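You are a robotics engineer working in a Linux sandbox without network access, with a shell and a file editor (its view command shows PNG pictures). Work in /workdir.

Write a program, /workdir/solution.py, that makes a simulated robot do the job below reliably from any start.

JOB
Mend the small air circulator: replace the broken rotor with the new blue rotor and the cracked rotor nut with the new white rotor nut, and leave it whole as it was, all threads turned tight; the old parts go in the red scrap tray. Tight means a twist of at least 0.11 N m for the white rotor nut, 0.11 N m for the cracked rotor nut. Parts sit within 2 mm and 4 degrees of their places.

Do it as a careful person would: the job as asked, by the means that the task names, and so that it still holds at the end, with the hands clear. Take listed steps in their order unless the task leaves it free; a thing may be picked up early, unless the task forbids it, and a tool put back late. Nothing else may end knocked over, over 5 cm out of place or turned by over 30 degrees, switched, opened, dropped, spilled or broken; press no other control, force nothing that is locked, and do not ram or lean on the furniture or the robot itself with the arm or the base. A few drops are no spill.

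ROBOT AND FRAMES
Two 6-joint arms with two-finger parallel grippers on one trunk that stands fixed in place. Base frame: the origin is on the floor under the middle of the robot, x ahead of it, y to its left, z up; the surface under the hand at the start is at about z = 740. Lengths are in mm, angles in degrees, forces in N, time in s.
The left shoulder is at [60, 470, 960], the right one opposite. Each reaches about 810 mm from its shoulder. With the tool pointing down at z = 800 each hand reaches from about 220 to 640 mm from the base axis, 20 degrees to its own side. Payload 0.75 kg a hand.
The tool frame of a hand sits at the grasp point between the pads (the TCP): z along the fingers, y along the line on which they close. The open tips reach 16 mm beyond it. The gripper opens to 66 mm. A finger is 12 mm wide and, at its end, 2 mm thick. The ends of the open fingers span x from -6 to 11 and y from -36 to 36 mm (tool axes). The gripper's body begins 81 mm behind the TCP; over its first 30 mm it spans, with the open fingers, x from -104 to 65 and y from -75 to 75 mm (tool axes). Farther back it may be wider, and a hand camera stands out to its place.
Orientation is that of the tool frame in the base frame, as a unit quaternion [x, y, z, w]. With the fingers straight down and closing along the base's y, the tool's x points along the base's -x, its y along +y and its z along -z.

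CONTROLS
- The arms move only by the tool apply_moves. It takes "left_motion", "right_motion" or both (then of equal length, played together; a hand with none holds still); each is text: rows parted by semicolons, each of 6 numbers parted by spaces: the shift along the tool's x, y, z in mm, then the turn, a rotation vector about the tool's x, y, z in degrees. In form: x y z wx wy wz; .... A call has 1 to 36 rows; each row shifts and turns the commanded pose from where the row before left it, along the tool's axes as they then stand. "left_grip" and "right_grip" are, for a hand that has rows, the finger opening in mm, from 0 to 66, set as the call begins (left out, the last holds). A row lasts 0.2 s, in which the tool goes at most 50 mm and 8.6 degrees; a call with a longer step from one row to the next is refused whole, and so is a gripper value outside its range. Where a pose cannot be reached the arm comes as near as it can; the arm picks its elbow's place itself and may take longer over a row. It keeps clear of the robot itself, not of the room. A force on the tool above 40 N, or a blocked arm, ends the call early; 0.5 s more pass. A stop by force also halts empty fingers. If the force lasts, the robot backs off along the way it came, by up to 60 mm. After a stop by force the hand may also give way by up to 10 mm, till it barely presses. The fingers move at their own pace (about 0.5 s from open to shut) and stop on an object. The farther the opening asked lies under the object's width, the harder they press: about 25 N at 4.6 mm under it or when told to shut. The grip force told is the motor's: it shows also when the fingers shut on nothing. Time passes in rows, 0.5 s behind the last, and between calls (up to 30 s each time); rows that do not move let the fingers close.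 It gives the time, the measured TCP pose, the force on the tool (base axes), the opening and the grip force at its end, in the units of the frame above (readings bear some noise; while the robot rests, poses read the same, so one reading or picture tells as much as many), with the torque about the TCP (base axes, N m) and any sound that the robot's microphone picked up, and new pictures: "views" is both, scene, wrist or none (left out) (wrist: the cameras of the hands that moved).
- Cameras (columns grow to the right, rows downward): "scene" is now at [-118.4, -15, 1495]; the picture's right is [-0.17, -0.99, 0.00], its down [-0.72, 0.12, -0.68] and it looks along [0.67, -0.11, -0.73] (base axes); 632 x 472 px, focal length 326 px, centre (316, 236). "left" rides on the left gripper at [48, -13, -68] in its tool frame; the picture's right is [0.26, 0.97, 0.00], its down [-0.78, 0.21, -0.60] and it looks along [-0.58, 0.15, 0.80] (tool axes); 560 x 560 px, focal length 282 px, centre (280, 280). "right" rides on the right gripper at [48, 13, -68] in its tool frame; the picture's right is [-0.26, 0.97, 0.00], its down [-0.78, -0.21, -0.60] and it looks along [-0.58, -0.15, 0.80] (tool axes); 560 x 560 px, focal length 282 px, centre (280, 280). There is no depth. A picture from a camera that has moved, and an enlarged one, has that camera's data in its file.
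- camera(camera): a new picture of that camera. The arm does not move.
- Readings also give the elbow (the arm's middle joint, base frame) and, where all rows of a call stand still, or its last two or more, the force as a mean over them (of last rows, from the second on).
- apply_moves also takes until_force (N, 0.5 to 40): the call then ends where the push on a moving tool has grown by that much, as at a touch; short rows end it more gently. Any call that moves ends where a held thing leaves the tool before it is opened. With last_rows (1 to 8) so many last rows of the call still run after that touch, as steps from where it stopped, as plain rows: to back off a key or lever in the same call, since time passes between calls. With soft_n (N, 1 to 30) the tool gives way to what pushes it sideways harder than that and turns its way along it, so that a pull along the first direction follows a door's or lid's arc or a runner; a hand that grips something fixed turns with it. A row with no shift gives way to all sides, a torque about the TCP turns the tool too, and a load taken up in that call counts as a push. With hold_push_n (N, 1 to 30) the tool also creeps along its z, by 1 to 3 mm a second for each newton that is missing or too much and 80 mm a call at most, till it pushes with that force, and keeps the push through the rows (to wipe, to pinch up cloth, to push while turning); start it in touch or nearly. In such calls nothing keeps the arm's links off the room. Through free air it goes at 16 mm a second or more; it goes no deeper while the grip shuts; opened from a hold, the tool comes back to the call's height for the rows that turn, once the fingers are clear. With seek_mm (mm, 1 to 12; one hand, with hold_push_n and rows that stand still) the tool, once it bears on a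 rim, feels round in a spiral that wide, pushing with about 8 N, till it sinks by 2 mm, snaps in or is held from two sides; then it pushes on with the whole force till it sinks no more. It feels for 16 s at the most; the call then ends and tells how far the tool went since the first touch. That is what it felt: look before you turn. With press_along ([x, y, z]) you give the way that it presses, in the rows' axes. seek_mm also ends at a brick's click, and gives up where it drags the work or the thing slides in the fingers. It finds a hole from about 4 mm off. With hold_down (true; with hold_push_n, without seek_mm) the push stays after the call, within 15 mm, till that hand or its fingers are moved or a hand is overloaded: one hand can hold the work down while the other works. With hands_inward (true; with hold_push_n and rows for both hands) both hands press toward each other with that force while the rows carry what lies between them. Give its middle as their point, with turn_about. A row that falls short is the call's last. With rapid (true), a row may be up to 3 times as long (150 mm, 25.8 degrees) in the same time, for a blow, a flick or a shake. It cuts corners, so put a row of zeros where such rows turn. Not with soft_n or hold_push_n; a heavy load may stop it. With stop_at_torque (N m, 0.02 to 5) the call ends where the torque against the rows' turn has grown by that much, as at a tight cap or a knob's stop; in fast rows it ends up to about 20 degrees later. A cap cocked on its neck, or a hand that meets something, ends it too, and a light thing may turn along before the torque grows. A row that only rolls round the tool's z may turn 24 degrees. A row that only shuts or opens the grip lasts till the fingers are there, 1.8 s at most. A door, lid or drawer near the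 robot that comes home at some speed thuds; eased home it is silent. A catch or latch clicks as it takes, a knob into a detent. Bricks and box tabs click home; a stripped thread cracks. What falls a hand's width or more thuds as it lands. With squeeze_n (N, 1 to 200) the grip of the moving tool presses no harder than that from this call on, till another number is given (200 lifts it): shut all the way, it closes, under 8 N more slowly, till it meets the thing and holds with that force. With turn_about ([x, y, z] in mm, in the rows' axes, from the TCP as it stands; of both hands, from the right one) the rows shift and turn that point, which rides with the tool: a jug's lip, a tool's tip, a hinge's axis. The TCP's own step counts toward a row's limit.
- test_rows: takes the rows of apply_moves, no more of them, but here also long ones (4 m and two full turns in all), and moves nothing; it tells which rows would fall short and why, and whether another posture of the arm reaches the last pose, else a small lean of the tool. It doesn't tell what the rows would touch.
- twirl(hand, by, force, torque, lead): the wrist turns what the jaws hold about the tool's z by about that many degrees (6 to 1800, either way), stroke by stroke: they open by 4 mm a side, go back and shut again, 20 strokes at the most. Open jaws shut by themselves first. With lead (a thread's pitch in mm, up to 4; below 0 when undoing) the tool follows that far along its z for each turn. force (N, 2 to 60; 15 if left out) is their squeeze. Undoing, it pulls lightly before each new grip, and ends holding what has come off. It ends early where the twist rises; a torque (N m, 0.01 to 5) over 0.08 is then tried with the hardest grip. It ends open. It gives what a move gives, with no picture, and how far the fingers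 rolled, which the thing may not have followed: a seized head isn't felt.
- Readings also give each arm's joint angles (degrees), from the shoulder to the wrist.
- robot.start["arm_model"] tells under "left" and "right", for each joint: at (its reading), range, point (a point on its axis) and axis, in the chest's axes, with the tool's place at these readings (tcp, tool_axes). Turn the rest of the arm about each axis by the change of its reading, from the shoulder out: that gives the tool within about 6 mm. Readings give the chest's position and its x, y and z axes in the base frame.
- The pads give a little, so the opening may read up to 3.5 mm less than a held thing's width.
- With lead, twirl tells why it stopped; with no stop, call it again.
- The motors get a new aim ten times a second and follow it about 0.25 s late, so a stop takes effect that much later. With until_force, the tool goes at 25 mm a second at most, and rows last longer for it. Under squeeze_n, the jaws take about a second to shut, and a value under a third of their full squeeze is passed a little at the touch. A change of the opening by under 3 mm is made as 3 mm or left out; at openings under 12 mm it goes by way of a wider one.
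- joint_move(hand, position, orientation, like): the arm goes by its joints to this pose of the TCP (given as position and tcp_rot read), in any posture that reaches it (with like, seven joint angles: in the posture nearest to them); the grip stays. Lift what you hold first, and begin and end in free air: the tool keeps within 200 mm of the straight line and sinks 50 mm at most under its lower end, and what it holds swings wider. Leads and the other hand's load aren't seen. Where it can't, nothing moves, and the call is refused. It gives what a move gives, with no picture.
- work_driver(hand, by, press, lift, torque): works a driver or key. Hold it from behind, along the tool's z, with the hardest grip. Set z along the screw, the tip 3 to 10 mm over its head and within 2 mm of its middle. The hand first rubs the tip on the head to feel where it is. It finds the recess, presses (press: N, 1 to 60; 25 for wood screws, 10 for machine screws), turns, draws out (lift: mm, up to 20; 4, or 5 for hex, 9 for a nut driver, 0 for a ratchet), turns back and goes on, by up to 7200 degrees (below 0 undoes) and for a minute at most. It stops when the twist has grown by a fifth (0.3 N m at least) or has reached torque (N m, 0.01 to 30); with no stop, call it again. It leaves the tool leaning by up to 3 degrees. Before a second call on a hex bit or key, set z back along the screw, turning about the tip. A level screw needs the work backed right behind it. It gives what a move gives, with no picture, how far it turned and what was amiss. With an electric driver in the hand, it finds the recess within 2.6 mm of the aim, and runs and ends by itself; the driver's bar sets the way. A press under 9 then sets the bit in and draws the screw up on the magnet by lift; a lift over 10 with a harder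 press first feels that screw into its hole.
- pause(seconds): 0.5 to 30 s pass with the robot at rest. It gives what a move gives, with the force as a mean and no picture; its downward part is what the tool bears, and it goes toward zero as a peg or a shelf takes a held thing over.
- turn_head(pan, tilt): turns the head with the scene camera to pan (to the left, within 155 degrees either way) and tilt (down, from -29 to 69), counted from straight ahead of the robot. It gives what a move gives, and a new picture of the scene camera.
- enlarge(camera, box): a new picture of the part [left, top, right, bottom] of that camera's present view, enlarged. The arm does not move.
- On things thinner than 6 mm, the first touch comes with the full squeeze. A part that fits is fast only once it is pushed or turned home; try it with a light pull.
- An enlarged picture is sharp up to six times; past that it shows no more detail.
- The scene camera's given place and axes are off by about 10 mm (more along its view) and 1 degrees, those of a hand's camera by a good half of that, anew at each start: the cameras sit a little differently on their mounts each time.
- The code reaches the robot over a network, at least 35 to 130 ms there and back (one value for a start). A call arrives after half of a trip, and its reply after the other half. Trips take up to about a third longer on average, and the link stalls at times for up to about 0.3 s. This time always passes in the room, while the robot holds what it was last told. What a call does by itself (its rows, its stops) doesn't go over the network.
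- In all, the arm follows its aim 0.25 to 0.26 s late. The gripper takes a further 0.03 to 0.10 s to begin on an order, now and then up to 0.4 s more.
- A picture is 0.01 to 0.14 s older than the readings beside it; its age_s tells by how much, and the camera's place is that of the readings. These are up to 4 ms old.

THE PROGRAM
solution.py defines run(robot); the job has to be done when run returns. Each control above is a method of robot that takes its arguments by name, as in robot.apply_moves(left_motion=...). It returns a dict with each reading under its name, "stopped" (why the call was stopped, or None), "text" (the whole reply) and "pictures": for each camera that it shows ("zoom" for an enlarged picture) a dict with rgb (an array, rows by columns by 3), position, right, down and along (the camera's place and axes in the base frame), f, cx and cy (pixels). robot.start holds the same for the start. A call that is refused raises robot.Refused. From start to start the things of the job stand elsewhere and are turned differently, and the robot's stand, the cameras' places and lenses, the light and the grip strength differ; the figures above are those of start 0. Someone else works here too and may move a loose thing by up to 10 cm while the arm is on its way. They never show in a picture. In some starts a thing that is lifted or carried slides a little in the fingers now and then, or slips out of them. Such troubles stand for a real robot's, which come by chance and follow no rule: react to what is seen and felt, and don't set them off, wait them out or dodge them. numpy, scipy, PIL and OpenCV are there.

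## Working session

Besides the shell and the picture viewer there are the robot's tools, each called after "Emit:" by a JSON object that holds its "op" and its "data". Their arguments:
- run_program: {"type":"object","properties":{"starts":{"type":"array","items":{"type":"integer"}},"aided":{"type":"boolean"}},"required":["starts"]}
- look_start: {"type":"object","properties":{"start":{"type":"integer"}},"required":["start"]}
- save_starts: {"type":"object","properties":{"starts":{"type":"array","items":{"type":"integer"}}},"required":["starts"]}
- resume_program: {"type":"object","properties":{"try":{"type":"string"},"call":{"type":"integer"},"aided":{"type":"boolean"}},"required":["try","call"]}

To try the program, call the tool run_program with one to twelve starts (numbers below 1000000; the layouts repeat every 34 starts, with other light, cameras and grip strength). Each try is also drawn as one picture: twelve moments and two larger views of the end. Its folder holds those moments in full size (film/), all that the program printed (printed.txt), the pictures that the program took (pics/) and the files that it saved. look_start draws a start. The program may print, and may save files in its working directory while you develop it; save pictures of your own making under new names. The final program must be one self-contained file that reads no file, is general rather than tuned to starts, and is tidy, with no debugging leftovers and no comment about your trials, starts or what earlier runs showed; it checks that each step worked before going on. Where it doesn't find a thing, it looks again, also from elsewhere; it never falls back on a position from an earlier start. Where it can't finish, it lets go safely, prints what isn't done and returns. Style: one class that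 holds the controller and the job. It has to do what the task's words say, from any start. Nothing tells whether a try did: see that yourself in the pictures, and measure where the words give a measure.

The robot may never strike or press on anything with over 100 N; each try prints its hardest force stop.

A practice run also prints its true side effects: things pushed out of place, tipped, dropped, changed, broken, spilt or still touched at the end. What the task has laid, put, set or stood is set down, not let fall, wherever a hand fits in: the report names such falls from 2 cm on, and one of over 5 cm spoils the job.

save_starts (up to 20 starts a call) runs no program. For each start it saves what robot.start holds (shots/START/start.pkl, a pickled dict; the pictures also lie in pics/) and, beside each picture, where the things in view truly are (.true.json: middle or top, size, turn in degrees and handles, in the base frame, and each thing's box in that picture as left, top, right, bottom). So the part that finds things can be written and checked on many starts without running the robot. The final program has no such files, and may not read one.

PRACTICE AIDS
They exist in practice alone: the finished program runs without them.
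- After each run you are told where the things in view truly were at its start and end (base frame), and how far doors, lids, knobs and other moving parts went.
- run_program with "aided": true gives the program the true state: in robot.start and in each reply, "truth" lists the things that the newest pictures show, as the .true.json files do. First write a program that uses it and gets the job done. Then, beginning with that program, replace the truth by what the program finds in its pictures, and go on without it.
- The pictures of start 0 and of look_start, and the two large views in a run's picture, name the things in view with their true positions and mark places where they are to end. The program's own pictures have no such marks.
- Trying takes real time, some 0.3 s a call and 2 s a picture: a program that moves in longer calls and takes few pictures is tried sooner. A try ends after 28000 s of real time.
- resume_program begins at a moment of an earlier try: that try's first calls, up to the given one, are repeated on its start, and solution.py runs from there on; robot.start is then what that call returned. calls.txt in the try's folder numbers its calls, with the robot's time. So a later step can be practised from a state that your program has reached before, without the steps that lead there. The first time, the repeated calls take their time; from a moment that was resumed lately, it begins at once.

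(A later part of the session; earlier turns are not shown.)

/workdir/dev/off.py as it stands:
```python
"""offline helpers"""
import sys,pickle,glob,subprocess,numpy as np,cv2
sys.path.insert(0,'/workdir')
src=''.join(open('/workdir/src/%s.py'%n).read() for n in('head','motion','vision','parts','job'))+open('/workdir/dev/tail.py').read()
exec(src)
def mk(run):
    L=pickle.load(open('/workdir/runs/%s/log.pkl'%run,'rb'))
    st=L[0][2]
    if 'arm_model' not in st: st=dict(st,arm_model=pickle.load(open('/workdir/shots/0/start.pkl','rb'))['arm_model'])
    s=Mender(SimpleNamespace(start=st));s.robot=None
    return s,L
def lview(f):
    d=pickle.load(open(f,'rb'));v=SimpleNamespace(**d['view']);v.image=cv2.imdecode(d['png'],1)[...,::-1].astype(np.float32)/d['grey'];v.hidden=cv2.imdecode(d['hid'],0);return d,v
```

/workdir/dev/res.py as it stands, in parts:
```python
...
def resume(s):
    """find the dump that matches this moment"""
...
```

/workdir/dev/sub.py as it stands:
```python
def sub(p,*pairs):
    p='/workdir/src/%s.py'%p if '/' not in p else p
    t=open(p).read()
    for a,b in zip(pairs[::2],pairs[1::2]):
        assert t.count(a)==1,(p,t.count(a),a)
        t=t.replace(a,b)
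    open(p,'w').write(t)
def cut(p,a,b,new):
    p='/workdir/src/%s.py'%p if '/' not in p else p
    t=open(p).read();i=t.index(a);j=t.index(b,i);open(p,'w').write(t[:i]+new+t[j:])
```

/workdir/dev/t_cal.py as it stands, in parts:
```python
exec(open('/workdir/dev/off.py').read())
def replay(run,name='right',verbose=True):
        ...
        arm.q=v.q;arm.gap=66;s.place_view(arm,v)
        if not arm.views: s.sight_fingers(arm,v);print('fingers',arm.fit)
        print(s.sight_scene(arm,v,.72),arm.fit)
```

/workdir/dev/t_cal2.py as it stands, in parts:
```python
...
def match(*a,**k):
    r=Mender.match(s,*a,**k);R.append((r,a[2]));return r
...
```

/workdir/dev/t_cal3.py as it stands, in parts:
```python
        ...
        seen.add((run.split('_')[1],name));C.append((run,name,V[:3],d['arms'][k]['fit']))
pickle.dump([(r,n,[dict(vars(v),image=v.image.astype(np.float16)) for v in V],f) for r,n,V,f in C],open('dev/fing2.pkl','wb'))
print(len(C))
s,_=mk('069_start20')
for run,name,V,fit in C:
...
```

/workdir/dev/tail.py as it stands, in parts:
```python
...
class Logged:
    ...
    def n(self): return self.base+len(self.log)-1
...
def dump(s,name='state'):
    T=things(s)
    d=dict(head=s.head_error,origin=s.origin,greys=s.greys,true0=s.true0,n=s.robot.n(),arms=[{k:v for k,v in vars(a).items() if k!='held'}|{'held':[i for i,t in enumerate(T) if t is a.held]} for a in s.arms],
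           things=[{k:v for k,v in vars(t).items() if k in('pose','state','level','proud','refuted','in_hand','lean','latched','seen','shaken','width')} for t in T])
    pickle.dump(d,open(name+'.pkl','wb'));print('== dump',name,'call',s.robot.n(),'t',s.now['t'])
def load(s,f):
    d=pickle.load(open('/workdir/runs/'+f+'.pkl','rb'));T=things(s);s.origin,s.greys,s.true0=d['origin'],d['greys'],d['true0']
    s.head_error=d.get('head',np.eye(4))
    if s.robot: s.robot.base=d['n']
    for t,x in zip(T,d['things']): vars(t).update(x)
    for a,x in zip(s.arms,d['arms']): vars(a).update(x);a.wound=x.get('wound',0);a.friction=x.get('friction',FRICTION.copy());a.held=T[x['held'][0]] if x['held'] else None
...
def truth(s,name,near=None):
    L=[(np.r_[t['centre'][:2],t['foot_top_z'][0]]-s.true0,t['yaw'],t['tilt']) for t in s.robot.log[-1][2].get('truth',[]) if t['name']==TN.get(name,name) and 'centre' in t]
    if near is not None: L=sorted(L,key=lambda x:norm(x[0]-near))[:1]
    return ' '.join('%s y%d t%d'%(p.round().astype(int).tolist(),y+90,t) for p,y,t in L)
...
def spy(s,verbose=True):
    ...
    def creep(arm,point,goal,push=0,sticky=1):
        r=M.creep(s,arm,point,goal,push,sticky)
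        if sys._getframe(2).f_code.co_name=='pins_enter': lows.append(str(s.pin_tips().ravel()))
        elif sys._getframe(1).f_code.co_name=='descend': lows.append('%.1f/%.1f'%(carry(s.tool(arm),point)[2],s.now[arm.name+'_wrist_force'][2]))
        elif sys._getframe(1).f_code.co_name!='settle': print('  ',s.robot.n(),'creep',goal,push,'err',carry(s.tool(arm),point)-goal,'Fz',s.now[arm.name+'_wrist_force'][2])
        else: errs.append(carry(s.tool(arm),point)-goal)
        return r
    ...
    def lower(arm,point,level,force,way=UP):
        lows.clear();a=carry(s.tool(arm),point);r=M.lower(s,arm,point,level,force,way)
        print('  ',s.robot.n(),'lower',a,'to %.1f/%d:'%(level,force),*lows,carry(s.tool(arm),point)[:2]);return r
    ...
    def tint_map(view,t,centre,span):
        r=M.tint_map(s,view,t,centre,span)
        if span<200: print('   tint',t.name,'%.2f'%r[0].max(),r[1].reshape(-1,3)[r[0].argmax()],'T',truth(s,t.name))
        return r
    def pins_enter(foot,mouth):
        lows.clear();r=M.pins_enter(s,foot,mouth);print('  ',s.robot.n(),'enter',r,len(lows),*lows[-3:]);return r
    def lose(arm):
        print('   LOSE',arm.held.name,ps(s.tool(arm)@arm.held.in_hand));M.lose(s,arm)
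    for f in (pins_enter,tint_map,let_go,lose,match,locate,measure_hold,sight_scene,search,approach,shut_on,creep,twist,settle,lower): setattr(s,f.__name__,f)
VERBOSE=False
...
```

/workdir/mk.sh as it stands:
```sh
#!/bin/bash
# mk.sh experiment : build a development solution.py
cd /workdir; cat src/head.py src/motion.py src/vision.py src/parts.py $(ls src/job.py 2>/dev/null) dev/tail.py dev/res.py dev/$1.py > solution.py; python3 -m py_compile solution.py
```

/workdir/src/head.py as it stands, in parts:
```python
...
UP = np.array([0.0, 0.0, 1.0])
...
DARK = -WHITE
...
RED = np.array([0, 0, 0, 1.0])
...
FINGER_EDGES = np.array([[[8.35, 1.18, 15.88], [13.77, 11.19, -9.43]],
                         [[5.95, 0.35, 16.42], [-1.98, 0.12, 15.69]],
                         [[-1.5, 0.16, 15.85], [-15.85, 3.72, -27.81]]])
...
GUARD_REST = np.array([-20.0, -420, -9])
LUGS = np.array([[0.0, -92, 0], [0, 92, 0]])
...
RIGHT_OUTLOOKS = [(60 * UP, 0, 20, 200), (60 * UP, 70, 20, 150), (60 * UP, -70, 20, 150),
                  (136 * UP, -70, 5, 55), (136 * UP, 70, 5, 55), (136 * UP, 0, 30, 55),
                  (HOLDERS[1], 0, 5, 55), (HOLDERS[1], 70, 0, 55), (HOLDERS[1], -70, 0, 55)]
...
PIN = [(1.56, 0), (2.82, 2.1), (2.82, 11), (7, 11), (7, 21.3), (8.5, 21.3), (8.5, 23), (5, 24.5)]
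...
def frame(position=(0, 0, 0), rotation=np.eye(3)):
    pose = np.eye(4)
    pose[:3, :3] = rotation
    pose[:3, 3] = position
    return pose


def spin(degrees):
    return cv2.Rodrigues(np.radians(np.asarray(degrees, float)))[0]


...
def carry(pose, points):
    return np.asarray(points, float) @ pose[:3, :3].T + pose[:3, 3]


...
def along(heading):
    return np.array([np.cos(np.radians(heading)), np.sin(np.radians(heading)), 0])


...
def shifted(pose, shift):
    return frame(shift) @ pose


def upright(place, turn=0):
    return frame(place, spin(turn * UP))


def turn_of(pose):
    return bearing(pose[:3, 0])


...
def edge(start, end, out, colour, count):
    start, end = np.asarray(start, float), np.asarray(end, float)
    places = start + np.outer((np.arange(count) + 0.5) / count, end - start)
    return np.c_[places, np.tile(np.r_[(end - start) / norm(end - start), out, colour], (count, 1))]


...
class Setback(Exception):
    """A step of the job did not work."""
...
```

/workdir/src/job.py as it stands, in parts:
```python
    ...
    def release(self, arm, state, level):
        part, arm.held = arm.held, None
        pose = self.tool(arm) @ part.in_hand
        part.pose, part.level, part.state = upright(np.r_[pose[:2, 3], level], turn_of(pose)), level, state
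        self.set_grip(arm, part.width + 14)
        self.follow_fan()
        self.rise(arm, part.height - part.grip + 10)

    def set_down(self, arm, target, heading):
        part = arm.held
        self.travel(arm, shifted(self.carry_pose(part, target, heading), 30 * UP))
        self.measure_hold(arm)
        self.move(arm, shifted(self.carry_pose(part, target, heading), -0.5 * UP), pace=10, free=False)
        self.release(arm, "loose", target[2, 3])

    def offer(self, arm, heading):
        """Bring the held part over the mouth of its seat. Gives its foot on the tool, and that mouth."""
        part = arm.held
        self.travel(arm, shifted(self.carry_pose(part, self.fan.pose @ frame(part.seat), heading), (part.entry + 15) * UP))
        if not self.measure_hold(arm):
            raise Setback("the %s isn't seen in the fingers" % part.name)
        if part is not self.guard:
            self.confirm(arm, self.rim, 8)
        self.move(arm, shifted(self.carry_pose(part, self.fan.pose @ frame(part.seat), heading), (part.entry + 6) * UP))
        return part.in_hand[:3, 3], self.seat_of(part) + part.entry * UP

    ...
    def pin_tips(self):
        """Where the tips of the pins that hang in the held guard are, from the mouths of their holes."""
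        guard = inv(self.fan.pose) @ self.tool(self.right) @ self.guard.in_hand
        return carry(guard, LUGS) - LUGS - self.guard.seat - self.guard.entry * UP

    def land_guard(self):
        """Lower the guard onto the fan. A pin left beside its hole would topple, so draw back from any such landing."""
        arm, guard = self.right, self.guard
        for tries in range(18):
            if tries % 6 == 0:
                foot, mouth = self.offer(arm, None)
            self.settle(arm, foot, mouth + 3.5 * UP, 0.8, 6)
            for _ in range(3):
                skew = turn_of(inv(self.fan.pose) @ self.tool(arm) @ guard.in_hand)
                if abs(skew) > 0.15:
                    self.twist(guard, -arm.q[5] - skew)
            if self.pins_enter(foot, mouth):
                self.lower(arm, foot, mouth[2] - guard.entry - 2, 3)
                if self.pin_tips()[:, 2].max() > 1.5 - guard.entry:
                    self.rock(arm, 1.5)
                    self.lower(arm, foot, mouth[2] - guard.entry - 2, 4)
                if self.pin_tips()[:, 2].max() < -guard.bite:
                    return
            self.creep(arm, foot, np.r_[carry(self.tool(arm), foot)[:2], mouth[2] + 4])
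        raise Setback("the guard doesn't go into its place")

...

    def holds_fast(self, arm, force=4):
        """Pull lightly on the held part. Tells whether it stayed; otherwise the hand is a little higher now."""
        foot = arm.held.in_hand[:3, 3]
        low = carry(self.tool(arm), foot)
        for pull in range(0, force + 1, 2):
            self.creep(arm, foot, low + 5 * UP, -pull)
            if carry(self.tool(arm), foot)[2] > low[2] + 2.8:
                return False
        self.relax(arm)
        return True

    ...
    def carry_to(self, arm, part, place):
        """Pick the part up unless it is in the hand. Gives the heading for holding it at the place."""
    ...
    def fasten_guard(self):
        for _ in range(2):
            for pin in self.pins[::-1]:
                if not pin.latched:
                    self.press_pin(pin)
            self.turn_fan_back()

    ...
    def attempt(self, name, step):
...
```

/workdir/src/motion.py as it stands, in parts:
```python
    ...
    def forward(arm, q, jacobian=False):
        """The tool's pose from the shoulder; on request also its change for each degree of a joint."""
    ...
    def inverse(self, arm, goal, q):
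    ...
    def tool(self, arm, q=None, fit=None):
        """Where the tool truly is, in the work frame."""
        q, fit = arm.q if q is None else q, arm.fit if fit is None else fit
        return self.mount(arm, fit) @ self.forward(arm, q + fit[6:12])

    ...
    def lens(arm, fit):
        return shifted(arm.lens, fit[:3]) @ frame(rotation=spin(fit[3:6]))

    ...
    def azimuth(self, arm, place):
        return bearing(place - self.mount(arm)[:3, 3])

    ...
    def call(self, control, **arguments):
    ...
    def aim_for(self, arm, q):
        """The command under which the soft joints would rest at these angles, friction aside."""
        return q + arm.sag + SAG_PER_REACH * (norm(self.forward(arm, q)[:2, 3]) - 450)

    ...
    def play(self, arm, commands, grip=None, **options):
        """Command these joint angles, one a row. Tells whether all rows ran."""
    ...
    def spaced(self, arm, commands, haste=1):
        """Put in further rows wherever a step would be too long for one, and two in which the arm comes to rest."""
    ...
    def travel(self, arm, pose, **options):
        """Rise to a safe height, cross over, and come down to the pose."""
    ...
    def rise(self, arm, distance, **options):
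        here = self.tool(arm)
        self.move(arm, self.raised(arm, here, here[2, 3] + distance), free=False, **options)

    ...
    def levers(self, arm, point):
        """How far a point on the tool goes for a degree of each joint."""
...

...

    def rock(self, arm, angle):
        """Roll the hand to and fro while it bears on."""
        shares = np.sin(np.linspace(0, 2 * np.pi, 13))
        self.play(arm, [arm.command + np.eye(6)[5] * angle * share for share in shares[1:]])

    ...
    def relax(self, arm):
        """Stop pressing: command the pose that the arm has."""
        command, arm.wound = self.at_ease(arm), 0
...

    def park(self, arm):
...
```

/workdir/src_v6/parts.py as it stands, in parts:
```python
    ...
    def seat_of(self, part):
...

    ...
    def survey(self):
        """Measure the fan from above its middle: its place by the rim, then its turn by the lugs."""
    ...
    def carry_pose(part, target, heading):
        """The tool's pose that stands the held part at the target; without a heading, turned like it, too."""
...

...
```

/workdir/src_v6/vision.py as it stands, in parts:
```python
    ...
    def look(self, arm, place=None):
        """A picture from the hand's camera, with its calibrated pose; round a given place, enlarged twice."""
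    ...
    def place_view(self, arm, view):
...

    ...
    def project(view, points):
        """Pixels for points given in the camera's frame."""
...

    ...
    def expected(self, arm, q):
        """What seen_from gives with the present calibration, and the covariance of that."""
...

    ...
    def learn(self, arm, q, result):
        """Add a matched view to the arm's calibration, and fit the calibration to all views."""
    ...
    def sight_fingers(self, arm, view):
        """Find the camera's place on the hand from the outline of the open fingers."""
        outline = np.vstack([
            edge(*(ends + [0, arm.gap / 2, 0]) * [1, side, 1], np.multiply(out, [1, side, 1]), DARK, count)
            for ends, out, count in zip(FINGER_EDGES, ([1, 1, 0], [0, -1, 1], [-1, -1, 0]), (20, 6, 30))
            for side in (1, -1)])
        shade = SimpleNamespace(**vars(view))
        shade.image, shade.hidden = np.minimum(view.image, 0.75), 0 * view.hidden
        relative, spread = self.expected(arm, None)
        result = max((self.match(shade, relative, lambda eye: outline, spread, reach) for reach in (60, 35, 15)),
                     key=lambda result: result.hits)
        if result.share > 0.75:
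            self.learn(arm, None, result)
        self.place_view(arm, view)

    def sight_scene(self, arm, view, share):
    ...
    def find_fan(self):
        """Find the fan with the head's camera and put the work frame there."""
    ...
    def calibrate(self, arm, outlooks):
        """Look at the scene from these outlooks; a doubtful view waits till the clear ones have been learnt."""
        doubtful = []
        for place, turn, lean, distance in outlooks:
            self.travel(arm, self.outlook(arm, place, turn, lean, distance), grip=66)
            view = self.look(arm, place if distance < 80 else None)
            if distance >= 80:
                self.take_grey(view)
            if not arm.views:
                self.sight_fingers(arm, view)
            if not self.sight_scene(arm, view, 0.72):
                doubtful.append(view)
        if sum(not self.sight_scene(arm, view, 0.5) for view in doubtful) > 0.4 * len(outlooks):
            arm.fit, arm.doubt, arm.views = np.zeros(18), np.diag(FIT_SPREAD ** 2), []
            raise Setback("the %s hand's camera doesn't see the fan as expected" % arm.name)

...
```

```bash
cd /workdir && cat > dev/t_cal4.py <<'E'
exec(open('/workdir/dev/off.py').read())
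C=pickle.load(open('dev/fing2.pkl','rb'))
s,_=mk('069_start20')
o=np.vstack([edge(*(ends+[0,33,0])*[1,side,1],np.multiply(out,[1,side,1]),DARK,count) for ends,out,count in zip(FINGER_EDGES,([1,1,0],[0,-1,1],[-1,-1,0]),(20,6,30)) for side in (1,-1)])
for lo,hi in ((0,.75),(.3,.75),(.38,.8)):
  bad=0;mar=[];sh=[];none=0
  for run,name,V,fit in C:
   for v in V:
    arm=getattr(s,name);v=SimpleNamespace(**v);v.image=np.clip(v.image.astype(np.float32),lo,hi);v.hidden=0*v.hidden
    rel,sp=s.expected(arm,None);R=[s.match(v,rel,lambda e:o,sp,r) for r in (60,35,15)]
    E=[np.abs(s.project(v,carry(r.pose,o[:,:3]))-s.project(v,carry(inv(s.lens(arm,fit)),o[:,:3]))).max() for r in R]
    good=[r.hits-2*r.odds for r,e in zip(R,E) if e<9];wrong=[r.hits-2*r.odds for r,e in zip(R,E) if e>=9 and r.share>.75]
    if not good: none+=1;print('  nogood',run,name,[(r.hits,round(r.odds),round(e)) for r,e in zip(R,E)])
    else: sh.append(max(r.share for r in R))
    if good and wrong: mar.append(round(max(good)-max(wrong)))
  print(lo,hi,'none',none,'margins',sorted(mar),'share',np.percentile(sh,[0,5,50]).round(2)*100)
E
python3 dev/t_cal4.py
```

```text
  nogood 069_start17 right [(100, 10, 16), (100, 10, 16), (34, 1, 36)]
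  nogood 069_start17 right [(109, 7, 11), (109, 7, 11), (52, 2, 51)]
  nogood 069_start17 right [(103, 25, 35), (103, 25, 35), (23, 0, 46)]
  nogood 062_start30 left [(101, 12, 32), (101, 12, 33), (63, 2, 28)]
  nogood 062_start1 left [(98, 9, 26), (98, 9, 26), (37, 0, 29)]
  nogood 062_start1 left [(98, 7, 25), (97, 7, 25), (34, 3, 37)]
  nogood 055_start0 left [(97, 4, 31), (97, 4, 31), (97, 4, 31)]
  nogood 051_start14 right [(100, 14, 35), (100, 14, 35), (100, 14, 35)]
0 0.75 none 8 margins [12, 15, 15, 24, 26, 28, 29, 29, 30, 36, 36, 43] share [81. 88. 97.]
  nogood 069_start17 right [(111, 7, 11), (111, 7, 11), (33, 1, 36)]
  nogood 069_start17 right [(109, 7, 12), (109, 7, 12), (52, 2, 42)]
  nogood 069_start17 right [(111, 7, 11), (112, 7, 11), (27, 0, 44)]
0.3 0.75 none 3 margins [-18, -16, 27, 32, 43] share [82. 89. 97.]
  nogood 069_start17 right [(111, 7, 11), (111, 7, 11), (32, 0, 51)]
  nogood 069_start17 right [(102, 8, 12), (102, 8, 12), (69, 5, 11)]
  nogood 069_start17 right [(112, 7, 12), (112, 7, 12), (27, 0, 47)]
0.38 0.8 none 3 margins [-18, -17, -16, 35, 42] share [81. 88. 97.]
```

```bash
cd /workdir && cat >> dev/t_cal4.py <<'E'
for run,name,V,fit in C:
    arm=getattr(s,name);out=[]
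    for v in V+[dict(V[0],image=np.max([v['image'] for v in V],0))]:
        v=SimpleNamespace(**v);v.image=np.clip(v.image.astype(np.float32),.35,.8);v.hidden=0*v.hidden
        rel,sp=s.expected(arm,None);r=max([s.match(v,rel,lambda e:o,sp,r) for r in (60,35,15)],key=lambda r:r.hits-2*r.odds)
        P=np.array([[0,0,11.]]);e=carry(s.lens(arm,fit)@r.pose,P)-P
        out.append('%3d %s'%(r.hits,e[0]))
    print(run,name,*out)
E
sed -i 's/for lo,hi in .*/for lo,hi in ():/' dev/t_cal4.py; python3 dev/t_cal4.py
```

```text
069_start9 right 111 [-0.   0.1  0.3] 103 [-0.1  0.1  0.5] 112 [-0.1  0.2  0.5] 112 [-0.1  0.2  0.1]
069_start26 right 100 [-0.1  0.2  0.4]  95 [-0.1  0.2  0.5] 111 [-0.   0.3  0.2] 112 [-0.   0.2  0. ]
069_start17 right 111 [0.3 0.1 2.4] 103 [ 0.3 -0.1  2.6] 112 [0.3 0.  2.6] 112 [0.3 0.  2.3]
065_start20 right  98 [-0.   0.   0.4] 104 [-0.1 -0.   0.4] 112 [-0.   0.1  0.3] 112 [-0.   0.   0.1]
062_start7 left 112 [-0.1 -0.   0.3] 109 [-0.1 -0.2  0.2] 107 [-0.1 -0.1  0.6] 112 [-0.  -0.1 -0.1]
062_start7 right 106 [-0.2  0.2  0.5] 103 [-0.1  0.1  0.2] 112 [-0.1  0.3 -0. ] 112 [-0.   0.2 -0.3]
062_start4 left 111 [-0.2  0.   0.4] 110 [ 0.  -0.1  0. ] 107 [-0.   0.   0.4] 112 [ 0.  -0.  -0.1]
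062_start4 right 107 [-0.2 -0.   0.3] 112 [-0.2 -0.1  0.4] 111 [-0.2 -0.1  0.4] 112 [-0.2 -0.   0.1]
062_start30 left 109 [-0.4 -0.1  0.4] 112 [-0.4 -0.2  0.2] 110 [-0.2 -0.2  0.2] 112 [-0.3 -0.2 -0.1]
062_start30 right 108 [0.1 0.2 0. ] 109 [0.2 0.2 0.2] 110 [ 0.2  0.4 -0. ] 111 [ 0.2  0.3 -0.4]
062_start20 left 112 [-0.1  0.1  0.1] 106 [-0.2  0.1 -0. ] 105 [-0.1  0.1  0.2] 107 [-0.2  0.1 -0.1]
062_start17 left 109 [-0.1 -0.   0.1] 112 [ 0.  -0.1 -0.1] 107 [0.1 0.  0.1] 112 [ 0.  -0.  -0.3]
062_start1 left 112 [-0.2  0.   0.3] 112 [-0.1 -0.1  0.2] 108 [-0.2  0.1  0.5] 112 [-0.1 -0.  -0.1]
062_start1 right 101 [-0.  -0.1  0. ]  92 [-0.   0.  -0.2] 109 [-0.1  0.1  0. ] 112 [-0.   0.1 -0.5]
060_start31 right 103 [-0.2  0.   0.3] 105 [-0.2  0.   0.4] 110 [-0.1  0.   0.3] 112 [-0.1  0.  -0. ]
057_start9 left 110 [-0.4 -0.1  0.4] 112 [-0.4 -0.2  0.2] 101 [-0.3 -0.   0.1] 112 [-0.3 -0.1 -0.2]
057_start5 left 109 [-0.2 -0.   0.1] 111 [-0.2  0.  -0.3] 110 [-0.1  0.1 -0.1] 112 [-0.1  0.1 -0.5]
057_start5 right 101 [-0.1 -0.1  0.4]  99 [-0.1  0.   0.4] 110 [-0.1  0.1  0.3] 112 [-0.  0. -0.]
057_start33 left 108 [-0.  -0.1  0.3] 106 [-0.  -0.2  0.1] 107 [-0.2 -0.2  1.1] 110 [ 0.  -0.1 -0.1]
057_start33 right 110 [-0.1 -0.1  0.3] 103 [-0.2 -0.1  0.3] 110 [-0.1  0.   0.1] 112 [-0.1 -0.  -0.2]
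057_start28 left 112 [-0.2  0.1  0.3] 109 [-0.2  0.1 -0. ] 112 [-0.1  0.1  0.2] 110 [-0.1  0.1 -0.2]
057_start28 right 109 [ 0.2  0.  -0.2] 103 [ 0.1  0.1 -0.2] 110 [ 0.2  0.2 -0.5] 112 [ 0.2  0.1 -0.8]
057_start26 left 109 [-0.4 -0.1  0.4] 110 [-0.3 -0.1  0.6] 105 [-0.3 -0.1  0.5] 112 [-0.3 -0.   0.1]
057_start22 left 109 [-0.1 -0.   0.2] 110 [-0.1 -0.1  0.1] 106 [-0.2 -0.   0.5] 112 [-0.1 -0.  -0.1]
057_start22 right 108 [-0.3  0.   0.4] 106 [-0.2 -0.1  0.4] 110 [-0.2 -0.   0.4] 112 [-0.2  0.   0.1]
057_start11 left 110 [-0.2 -0.1  0.3] 109 [-0.3 -0.1  0.1] 105 [-0.2 -0.1  0.3] 112 [-0.2 -0.1 -0. ]
057_start11 right 107 [ 0.1 -0.1  0.3]  99 [ 0.  -0.1  0.7] 110 [0.1 0.  0.3] 112 [ 0.1 -0.  -0. ]
055_start8 left 112 [-1.3  2.6  5.2] 106 [-1.3  2.5  5.3] 109 [-1.3  2.6  5.5] 111 [-1.3  2.5  5. ]
055_start8 right 109 [-0.1  0.   0.3] 106 [-0.2  0.   0.6] 112 [-0.2  0.   0.7] 112 [-0.1  0.1  0.2]
055_start31 left 110 [-0.  -0.   0.1] 111 [-0.   0.  -0.3] 108 [0. 0. 0.] 112 [ 0.   0.  -0.5]
055_start0 left 110 [-0.2  0.   0.4] 111 [-0.  -0.1  0.1] 107 [0.  0.  0.1] 112 [ 0.  -0.  -0.3]
055_start0 right 109 [ 0.2  0.1 -0.1] 101 [ 0.1 -0.   0.3] 108 [0.3 0.1 0.2] 112 [ 0.3  0.1 -0.4]
053_start2 right 107 [ 0.1 -0.1  0.1] 104 [-0.   0.   0.4] 111 [0.  0.1 0.2] 112 [ 0.1  0.  -0.2]
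051_start3 right 101 [-0.1 -0.1  0.2]  98 [-0.2 -0.   0.2] 112 [-0.2  0.  -0.1] 112 [-0.1 -0.  -0.4]
051_start14 right 107 [ 0.1 -0.   0.3] 105 [ 0.1 -0.1  0.6] 112 [0.2 0.  0.5] 112 [0.1 0.  0. ]
049_start2 left 107 [-0.2 -0.1  0.1] 107 [-0.3 -0.1  0. ] 108 [-0.2 -0.   0.2] 108 [-0.2 -0.1 -0.1]
041_start12 left 107 [-0.  -0.1  0.1] 111 [-0.1 -0.2  0. ] 103 [ 0.  -0.1  0.2] 112 [-0.  -0.2 -0.1]
041_start12 right 110 [0.  0.  0.2] 108 [ 0.  -0.1  0.3] 111 [0.  0.  0.5] 112 [0.1 0.  0. ]
```

```bash
cd /workdir && rm -rf src_v7 && cp -r src src_v7 && python3 - <<'E'
exec(open('/workdir/dev/sub.py').read())
sub('vision','np.minimum(view.image, 0.75)','np.clip(view.image, 0.35, 0.8)',
'''                     key=lambda result: result.hits)
        if result.share > 0.75:
            self.learn(arm, None, result)
        self.place_view(arm, view)
''','''                     key=lambda result: result.hits - 2 * result.odds)
        if result.share > 0.75:
            self.learn(arm, None, result)
            self.place_view(arm, view)
        return result.share > 0.75
''',
'''from the outline of the open fingers."""''','''from the outline of the open fingers. Tells whether it did."""''',
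'''        doubtful = []
''','''        doubtful, fingers = [], False
''',
'''            if not arm.views:
                self.sight_fingers(arm, view)
''','''                fingers = fingers or self.sight_fingers(arm, view)
''',
'''        if sum(not self.sight_scene''','''        if not fingers or sum(not self.sight_scene''')
sub('motion','''    def rock(self''','''    def glide(self, arm, point, goal, drop, skew=0):
        """Step down by the drop, steering a point on the tool to over the goal, and rolling the skew away.

        The hand keeps its lean, so that the joints go on the way they came and their friction stays taken up.
        """
        miss, out = goal - carry(self.tool(arm), point), along(self.azimuth(arm, goal))
        shift = np.clip(0.5 * miss @ out, -0.8, 0.4) * out - drop * UP
        command = self.inverse(arm, shifted(self.forward(arm, arm.command), shift), arm.command)
        waist = self.levers(arm, point)[:, 0]
        change = np.array([miss @ waist / (waist @ waist), 0, 0, 0, 0, skew])
        led = self.aim_for(arm, arm.q + change) + np.sign(change) * arm.friction
        self.play(arm, self.spaced(arm, [np.where(np.abs(change) > [0.03, 1, 1, 1, 1, 0.15], led, command)]))

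    def rock(self''')
cut('job','    def land_guard(self):','    def holds_fast(','''    def pin_heads(self):
        """Where the hand's camera sees the heads of the held guard's pins, from where they should hang."""
        arm, shape = self.right, partial(silhouette, PIN[3:], RED)
        view = self.look(arm)
        poses = [inv(self.lens(arm, arm.fit)) @ self.guard.in_hand @ frame(lug - 0.8 * UP) for lug in LUGS]
        return np.array([(inv(pose) @ self.match(view, pose, shape, [6, 6, 0.01, 0.01, 0.01, 0.01], 20, grain=2).pose)[:3, 3]
                         for pose in poses])

    def land_guard(self):
        """Lower the guard onto the fan. A pin left beside its hole would topple, so draw back from any such landing."""
        arm, guard = self.right, self.guard
        for tries in range(8):
            foot, mouth = self.offer(arm, None)
            if self.pins_enter(foot, mouth):
                self.lower(arm, foot, mouth[2] - guard.entry - 2, 3)
                if self.pin_tips()[:, 2].max() > 1.5 - guard.entry:
                    self.rock(arm, 1.5)
                    self.lower(arm, foot, mouth[2] - guard.entry - 2, 4)
                if self.pin_tips()[:, 2].max() < -guard.bite:
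                    return
        raise Setback("the guard doesn't go into its place")

    def pins_enter(self, foot, mouth):
        """Step the guard down till both pins are well into their holes. Tells whether they are seen to be."""
        arm, hanging = self.right, self.pin_heads()
        for _ in range(int(self.pin_tips()[:, 2].max()) + 9):
            self.glide(arm, foot, mouth, 1, turn_of(inv(self.fan.pose) @ self.tool(arm) @ self.guard.in_hand))
            depths = -self.pin_tips()[:, 2]
            if depths.max() > 1.8 and norm(self.pin_heads() - hanging, axis=1).max() > 2.2:
                break
            if depths.min() > 3:
                return True
        return False

''')
sub('job','''        self.travel(arm, shifted(self.carry_pose(part, self.fan.pose @ frame(part.seat), heading), (part.entry + 15) * UP))
''','''        way = UP + 0.2 * along(self.azimuth(arm, self.seat_of(part)))
        self.travel(arm, shifted(self.carry_pose(part, self.fan.pose @ frame(part.seat), heading), part.entry * UP + 17 * way))
''','''heading), (part.entry + 6) * UP))''','''heading), part.entry * UP + 8 * way))''')
sub('/workdir/dev/tail.py','''        if sys._getframe(2).f_code.co_name=='pins_enter': lows.append(str(s.pin_tips().ravel()))
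        elif sys''','''        if sys''',
'''len(lows),*lows[-3:]);return r
''','''*lows);return r
    def glide(arm,point,goal,drop,skew=0):
        M.glide(s,arm,point,goal,drop,skew);e=spin(-s.azimuth(arm,goal)*UP)@(carry(s.tool(arm),point)-goal)
        lows.append('%.1f:%d,%d%s'%(e[2],round(e[0]*10),round(e[1]*10),',%d'%round(16*turn_of(inv(s.fan.pose)@s.tool(arm)@s.guard.in_hand)) if arm.held is s.guard else ''))
    def pin_heads():
        r=M.pin_heads(s);T=s.robot.log[-1][2].get('truth',[])
        P=sorted([t for t in T if t['name']=='guard pin' and 'centre' in t],key=lambda t:t['centre'][1])
        if not lows: last['hang']=r;lows.append('H%s'%r[:,:2].ravel())
        else: lows.append('<%s z%s T%s>'%(norm(r-last['hang'],axis=1),s.pin_tips()[:,2],[(int(t['centre'][2]-749-112),t['tilt']) for t in P]))
        return r
''','for f in (pins_enter,','for f in (glide,pin_heads,pins_enter,')
E
cat > dev/p5.py <<'E'
def pz(s):
    s.call('camera',camera='right')
    T=s.robot.log[-1][2].get('truth',[])
    P=sorted([t for t in T if t['name']=='guard pin' and 'centre' in t],key=lambda t:t['centre'][1]);s.tilt=max(t['tilt'] for t in P)
    return '%d%s e%s'%(s.robot.n(),[(int(t['centre'][2]-749-112),t['tilt']) for t in P],s.pin_tips().ravel())
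def main(s):
    arm,guard=s.right,s.guard
    if not resume(s):
        s.park(s.left);s.park(s.right);s.find_fan();s.calibrate(s.right,RIGHT_OUTLOOKS);print()
        print('## 1');s.attempt('off',s.lay_guard_aside);dump(s,'s02')
    old=s.pins_enter;bias=[]
    def pe(foot,mouth):
        keep=s.fan.pose
        if bias:
            b=bias.pop();print('BIAS',b);s.fan.pose=keep@upright([b[0],b[1],0],b[2]);mouth=s.seat_of(guard)+guard.entry*UP
        r=old(foot,mouth);s.fan.pose=keep;return r
    s.pins_enter=pe
    for j in range(4):
      s.survey();s.carry_to(arm,guard,s.seat_of(guard))
      for k in range(2):
        if j>=2: bias.append([(1.4,0,0),(0,0,.9),(0,1.5,0),(-1.5,0,.3)][2*j-4+k])
        try: s.land_guard()
        except Setback as e: print('SETBACK',e)
        s.relax(arm);print('TRIAL',pz(s),'fan',truth(s,'fan'))
        if s.tilt>30: return
        if k<1 or j<3: s.rise(arm,25)
      if j<3: s.set_down(arm,frame(GUARD_REST),None)
    s.release(arm,'fitted',94);s.survey();s.fasten_guard();s.park(arm)
E
./mk.sh p5
```

```text
(no output)
```

Emit:
{"op": "run_program", "data": {"starts": [17,20,26,9], "aided": true}}

```text
start 17: the program ran to its end; ended at 857 s after 651 calls; force stops 0; side effects: none; picture: runs/071_start17/film.png
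truly, at the start (base frame, mm): blue rotor middle [570.0, -11.0, 763.0], turned -90.0 degrees; front guard middle [520.0, -185.0, 864.0], turned -90.0 degrees; white rotor nut middle [387.0, -115.0, 758.0], turned 53.0 degrees; guard pin middle [520.0, -93.0, 854.0], turned -90.0 degrees; guard pin middle [520.0, -277.0, 854.0], turned -90.0 degrees; broken rotor middle [513.0, -188.0, 835.0], turned -90.0 degrees; cracked rotor nut middle [520.0, -185.0, 858.0], turned -90.0 degrees; red scrap tray top [500.0, 169.0, 753.0], turned -90.0 degrees; small fan body middle [520.0, -185.0, 804.0], turned -90.0 degrees; red scrap tray middle [500.0, 169.0, 760.0], turned -90.0 degrees; fan parts board middle [500.0, -120.0, 750.0], turned -90.0 degrees; small air circulator leaflet middle [823.0, -193.0, 873.0], turned -98.0 degrees
truly, at the end (base frame, mm): blue rotor middle [570.0, -11.0, 763.0], turned -90.0 degrees; front guard middle [519.0, -184.0, 864.0], turned -89.0 degrees; white rotor nut middle [387.0, -115.0, 758.0], turned 53.0 degrees; guard pin middle [521.0, -276.0, 854.0], turned -77.0 degrees; broken rotor middle [512.0, -187.0, 835.0], turned -89.0 degrees; red scrap tray top [500.0, 169.0, 753.0], turned -90.0 degrees; small fan body middle [520.0, -184.0, 804.0], turned -89.0 degrees; red scrap tray middle [500.0, 169.0, 760.0], turned -90.0 degrees

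start 20: the program ran to its end; ended at 712 s after 518 calls; force stops 0; side effects: none; picture: runs/071_start20/film.png
truly, at the start (base frame, mm): blue rotor middle [499.0, 98.0, 763.0], turned -90.0 degrees; front guard middle [470.0, -85.0, 864.0], turned -90.0 degrees; white rotor nut middle [335.0, -107.0, 758.0], turned -148.0 degrees; guard pin middle [470.0, 7.0, 854.0], turned -90.0 degrees; guard pin middle [470.0, -177.0, 854.0], turned -90.0 degrees; broken rotor middle [463.0, -88.0, 835.0], turned -90.0 degrees; red scrap tray top [450.0, 269.0, 753.0], turned -90.0 degrees; small fan body middle [470.0, -85.0, 804.0], turned -90.0 degrees; fan parts board middle [450.0, -20.0, 750.0], turned -90.0 degrees; red scrap tray middle [450.0, 269.0, 760.0], turned -90.0 degrees
truly, at the end (base frame, mm): blue rotor middle [499.0, 98.0, 763.0], turned -90.0 degrees; front guard middle [471.0, -84.0, 864.0], turned -90.0 degrees; white rotor nut middle [335.0, -107.0, 758.0], turned -148.0 degrees; guard pin middle [470.0, 7.0, 854.0], turned -81.0 degrees; guard pin middle [471.0, -177.0, 854.0], turned -101.0 degrees; broken rotor middle [463.0, -88.0, 835.0], turned -90.0 degrees; red scrap tray top [450.0, 269.0, 753.0], turned -90.0 degrees; red scrap tray middle [450.0, 269.0, 760.0], turned -90.0 degrees

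start 26: the program ran to its end; ended at 717 s after 525 calls; force stops 0; side effects: none; picture: runs/071_start26/film.png
truly, at the start (base frame, mm): blue rotor middle [520.0, 139.0, 763.0], turned -90.0 degrees; front guard middle [470.0, -35.0, 864.0], turned -90.0 degrees; white rotor nut middle [490.0, -213.0, 758.0], turned -116.0 degrees; guard pin middle [470.0, 57.0, 854.0], turned -90.0 degrees; guard pin middle [470.0, -127.0, 854.0], turned -90.0 degrees; broken rotor middle [463.0, -38.0, 835.0], turned -90.0 degrees; cracked rotor nut middle [470.0, -35.0, 858.0], turned -90.0 degrees; red scrap tray top [450.0, 319.0, 753.0], turned -90.0 degrees; small fan body middle [470.0, -35.0, 804.0], turned -90.0 degrees; fan parts board middle [450.0, 30.0, 750.0], turned -90.0 degrees; red scrap tray middle [450.0, 319.0, 760.0], turned -90.0 degrees
truly, at the end (base frame, mm): blue rotor middle [520.0, 139.0, 763.0], turned -90.0 degrees; front guard middle [470.0, -35.0, 864.0], turned -90.0 degrees; white rotor nut middle [490.0, -213.0, 758.0], turned -116.0 degrees; guard pin middle [471.0, 57.0, 854.0], turned -79.0 degrees; guard pin middle [469.0, -127.0, 854.0], turned -102.0 degrees; broken rotor middle [463.0, -38.0, 835.0], turned -90.0 degrees; cracked rotor nut middle [470.0, -35.0, 858.0], turned -90.0 degrees; red scrap tray top [450.0, 319.0, 753.0], turned -90.0 degrees; red scrap tray middle [450.0, 319.0, 760.0], turned -90.0 degrees

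start 9: the program ran to its end; ended at 603 s after 448 calls; force stops 0; side effects: sf guard is still touched; picture: runs/071_start9/film.png
truly, at the start (base frame, mm): blue rotor middle [470.0, -11.0, 763.0], turned -90.0 degrees; front guard middle [420.0, -185.0, 864.0], turned -90.0 degrees; white rotor nut middle [427.0, -346.0, 758.0], turned 66.0 degrees; guard pin middle [420.0, -93.0, 854.0], turned -90.0 degrees; guard pin middle [420.0, -277.0, 854.0], turned -90.0 degrees; broken rotor middle [413.0, -188.0, 835.0], turned -90.0 degrees; red scrap tray top [400.0, 169.0, 753.0], turned -90.0 degrees; small fan body middle [420.0, -185.0, 804.0], turned -90.0 degrees; fan parts board middle [400.0, -120.0, 750.0], turned -90.0 degrees; red scrap tray middle [400.0, 169.0, 760.0], turned -90.0 degrees; small air circulator leaflet middle [708.0, -196.0, 873.0], turned -97.0 degrees
truly, at the end (base frame, mm): blue rotor middle [470.0, -11.0, 763.0], turned -90.0 degrees; front guard middle [421.0, -184.0, 865.0], turned -90.0 degrees; white rotor nut middle [427.0, -346.0, 758.0], turned 66.0 degrees; guard pin middle [417.0, -95.0, 859.0], turned -75.0 degrees; guard pin middle [421.0, -276.0, 856.0], turned -79.0 degrees; broken rotor middle [413.0, -188.0, 835.0], turned -90.0 degrees; red scrap tray top [400.0, 169.0, 753.0], turned -90.0 degrees; small fan body middle [421.0, -185.0, 804.0], turned -90.0 degrees; fan parts board middle [400.0, -120.0, 750.0], turned -90.0 degrees; small air circulator leaflet middle [708.0, -196.0, 873.0], turned -97.0 degrees; red scrap tray middle [400.0, 169.0, 760.0], turned -90.0 degrees
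```

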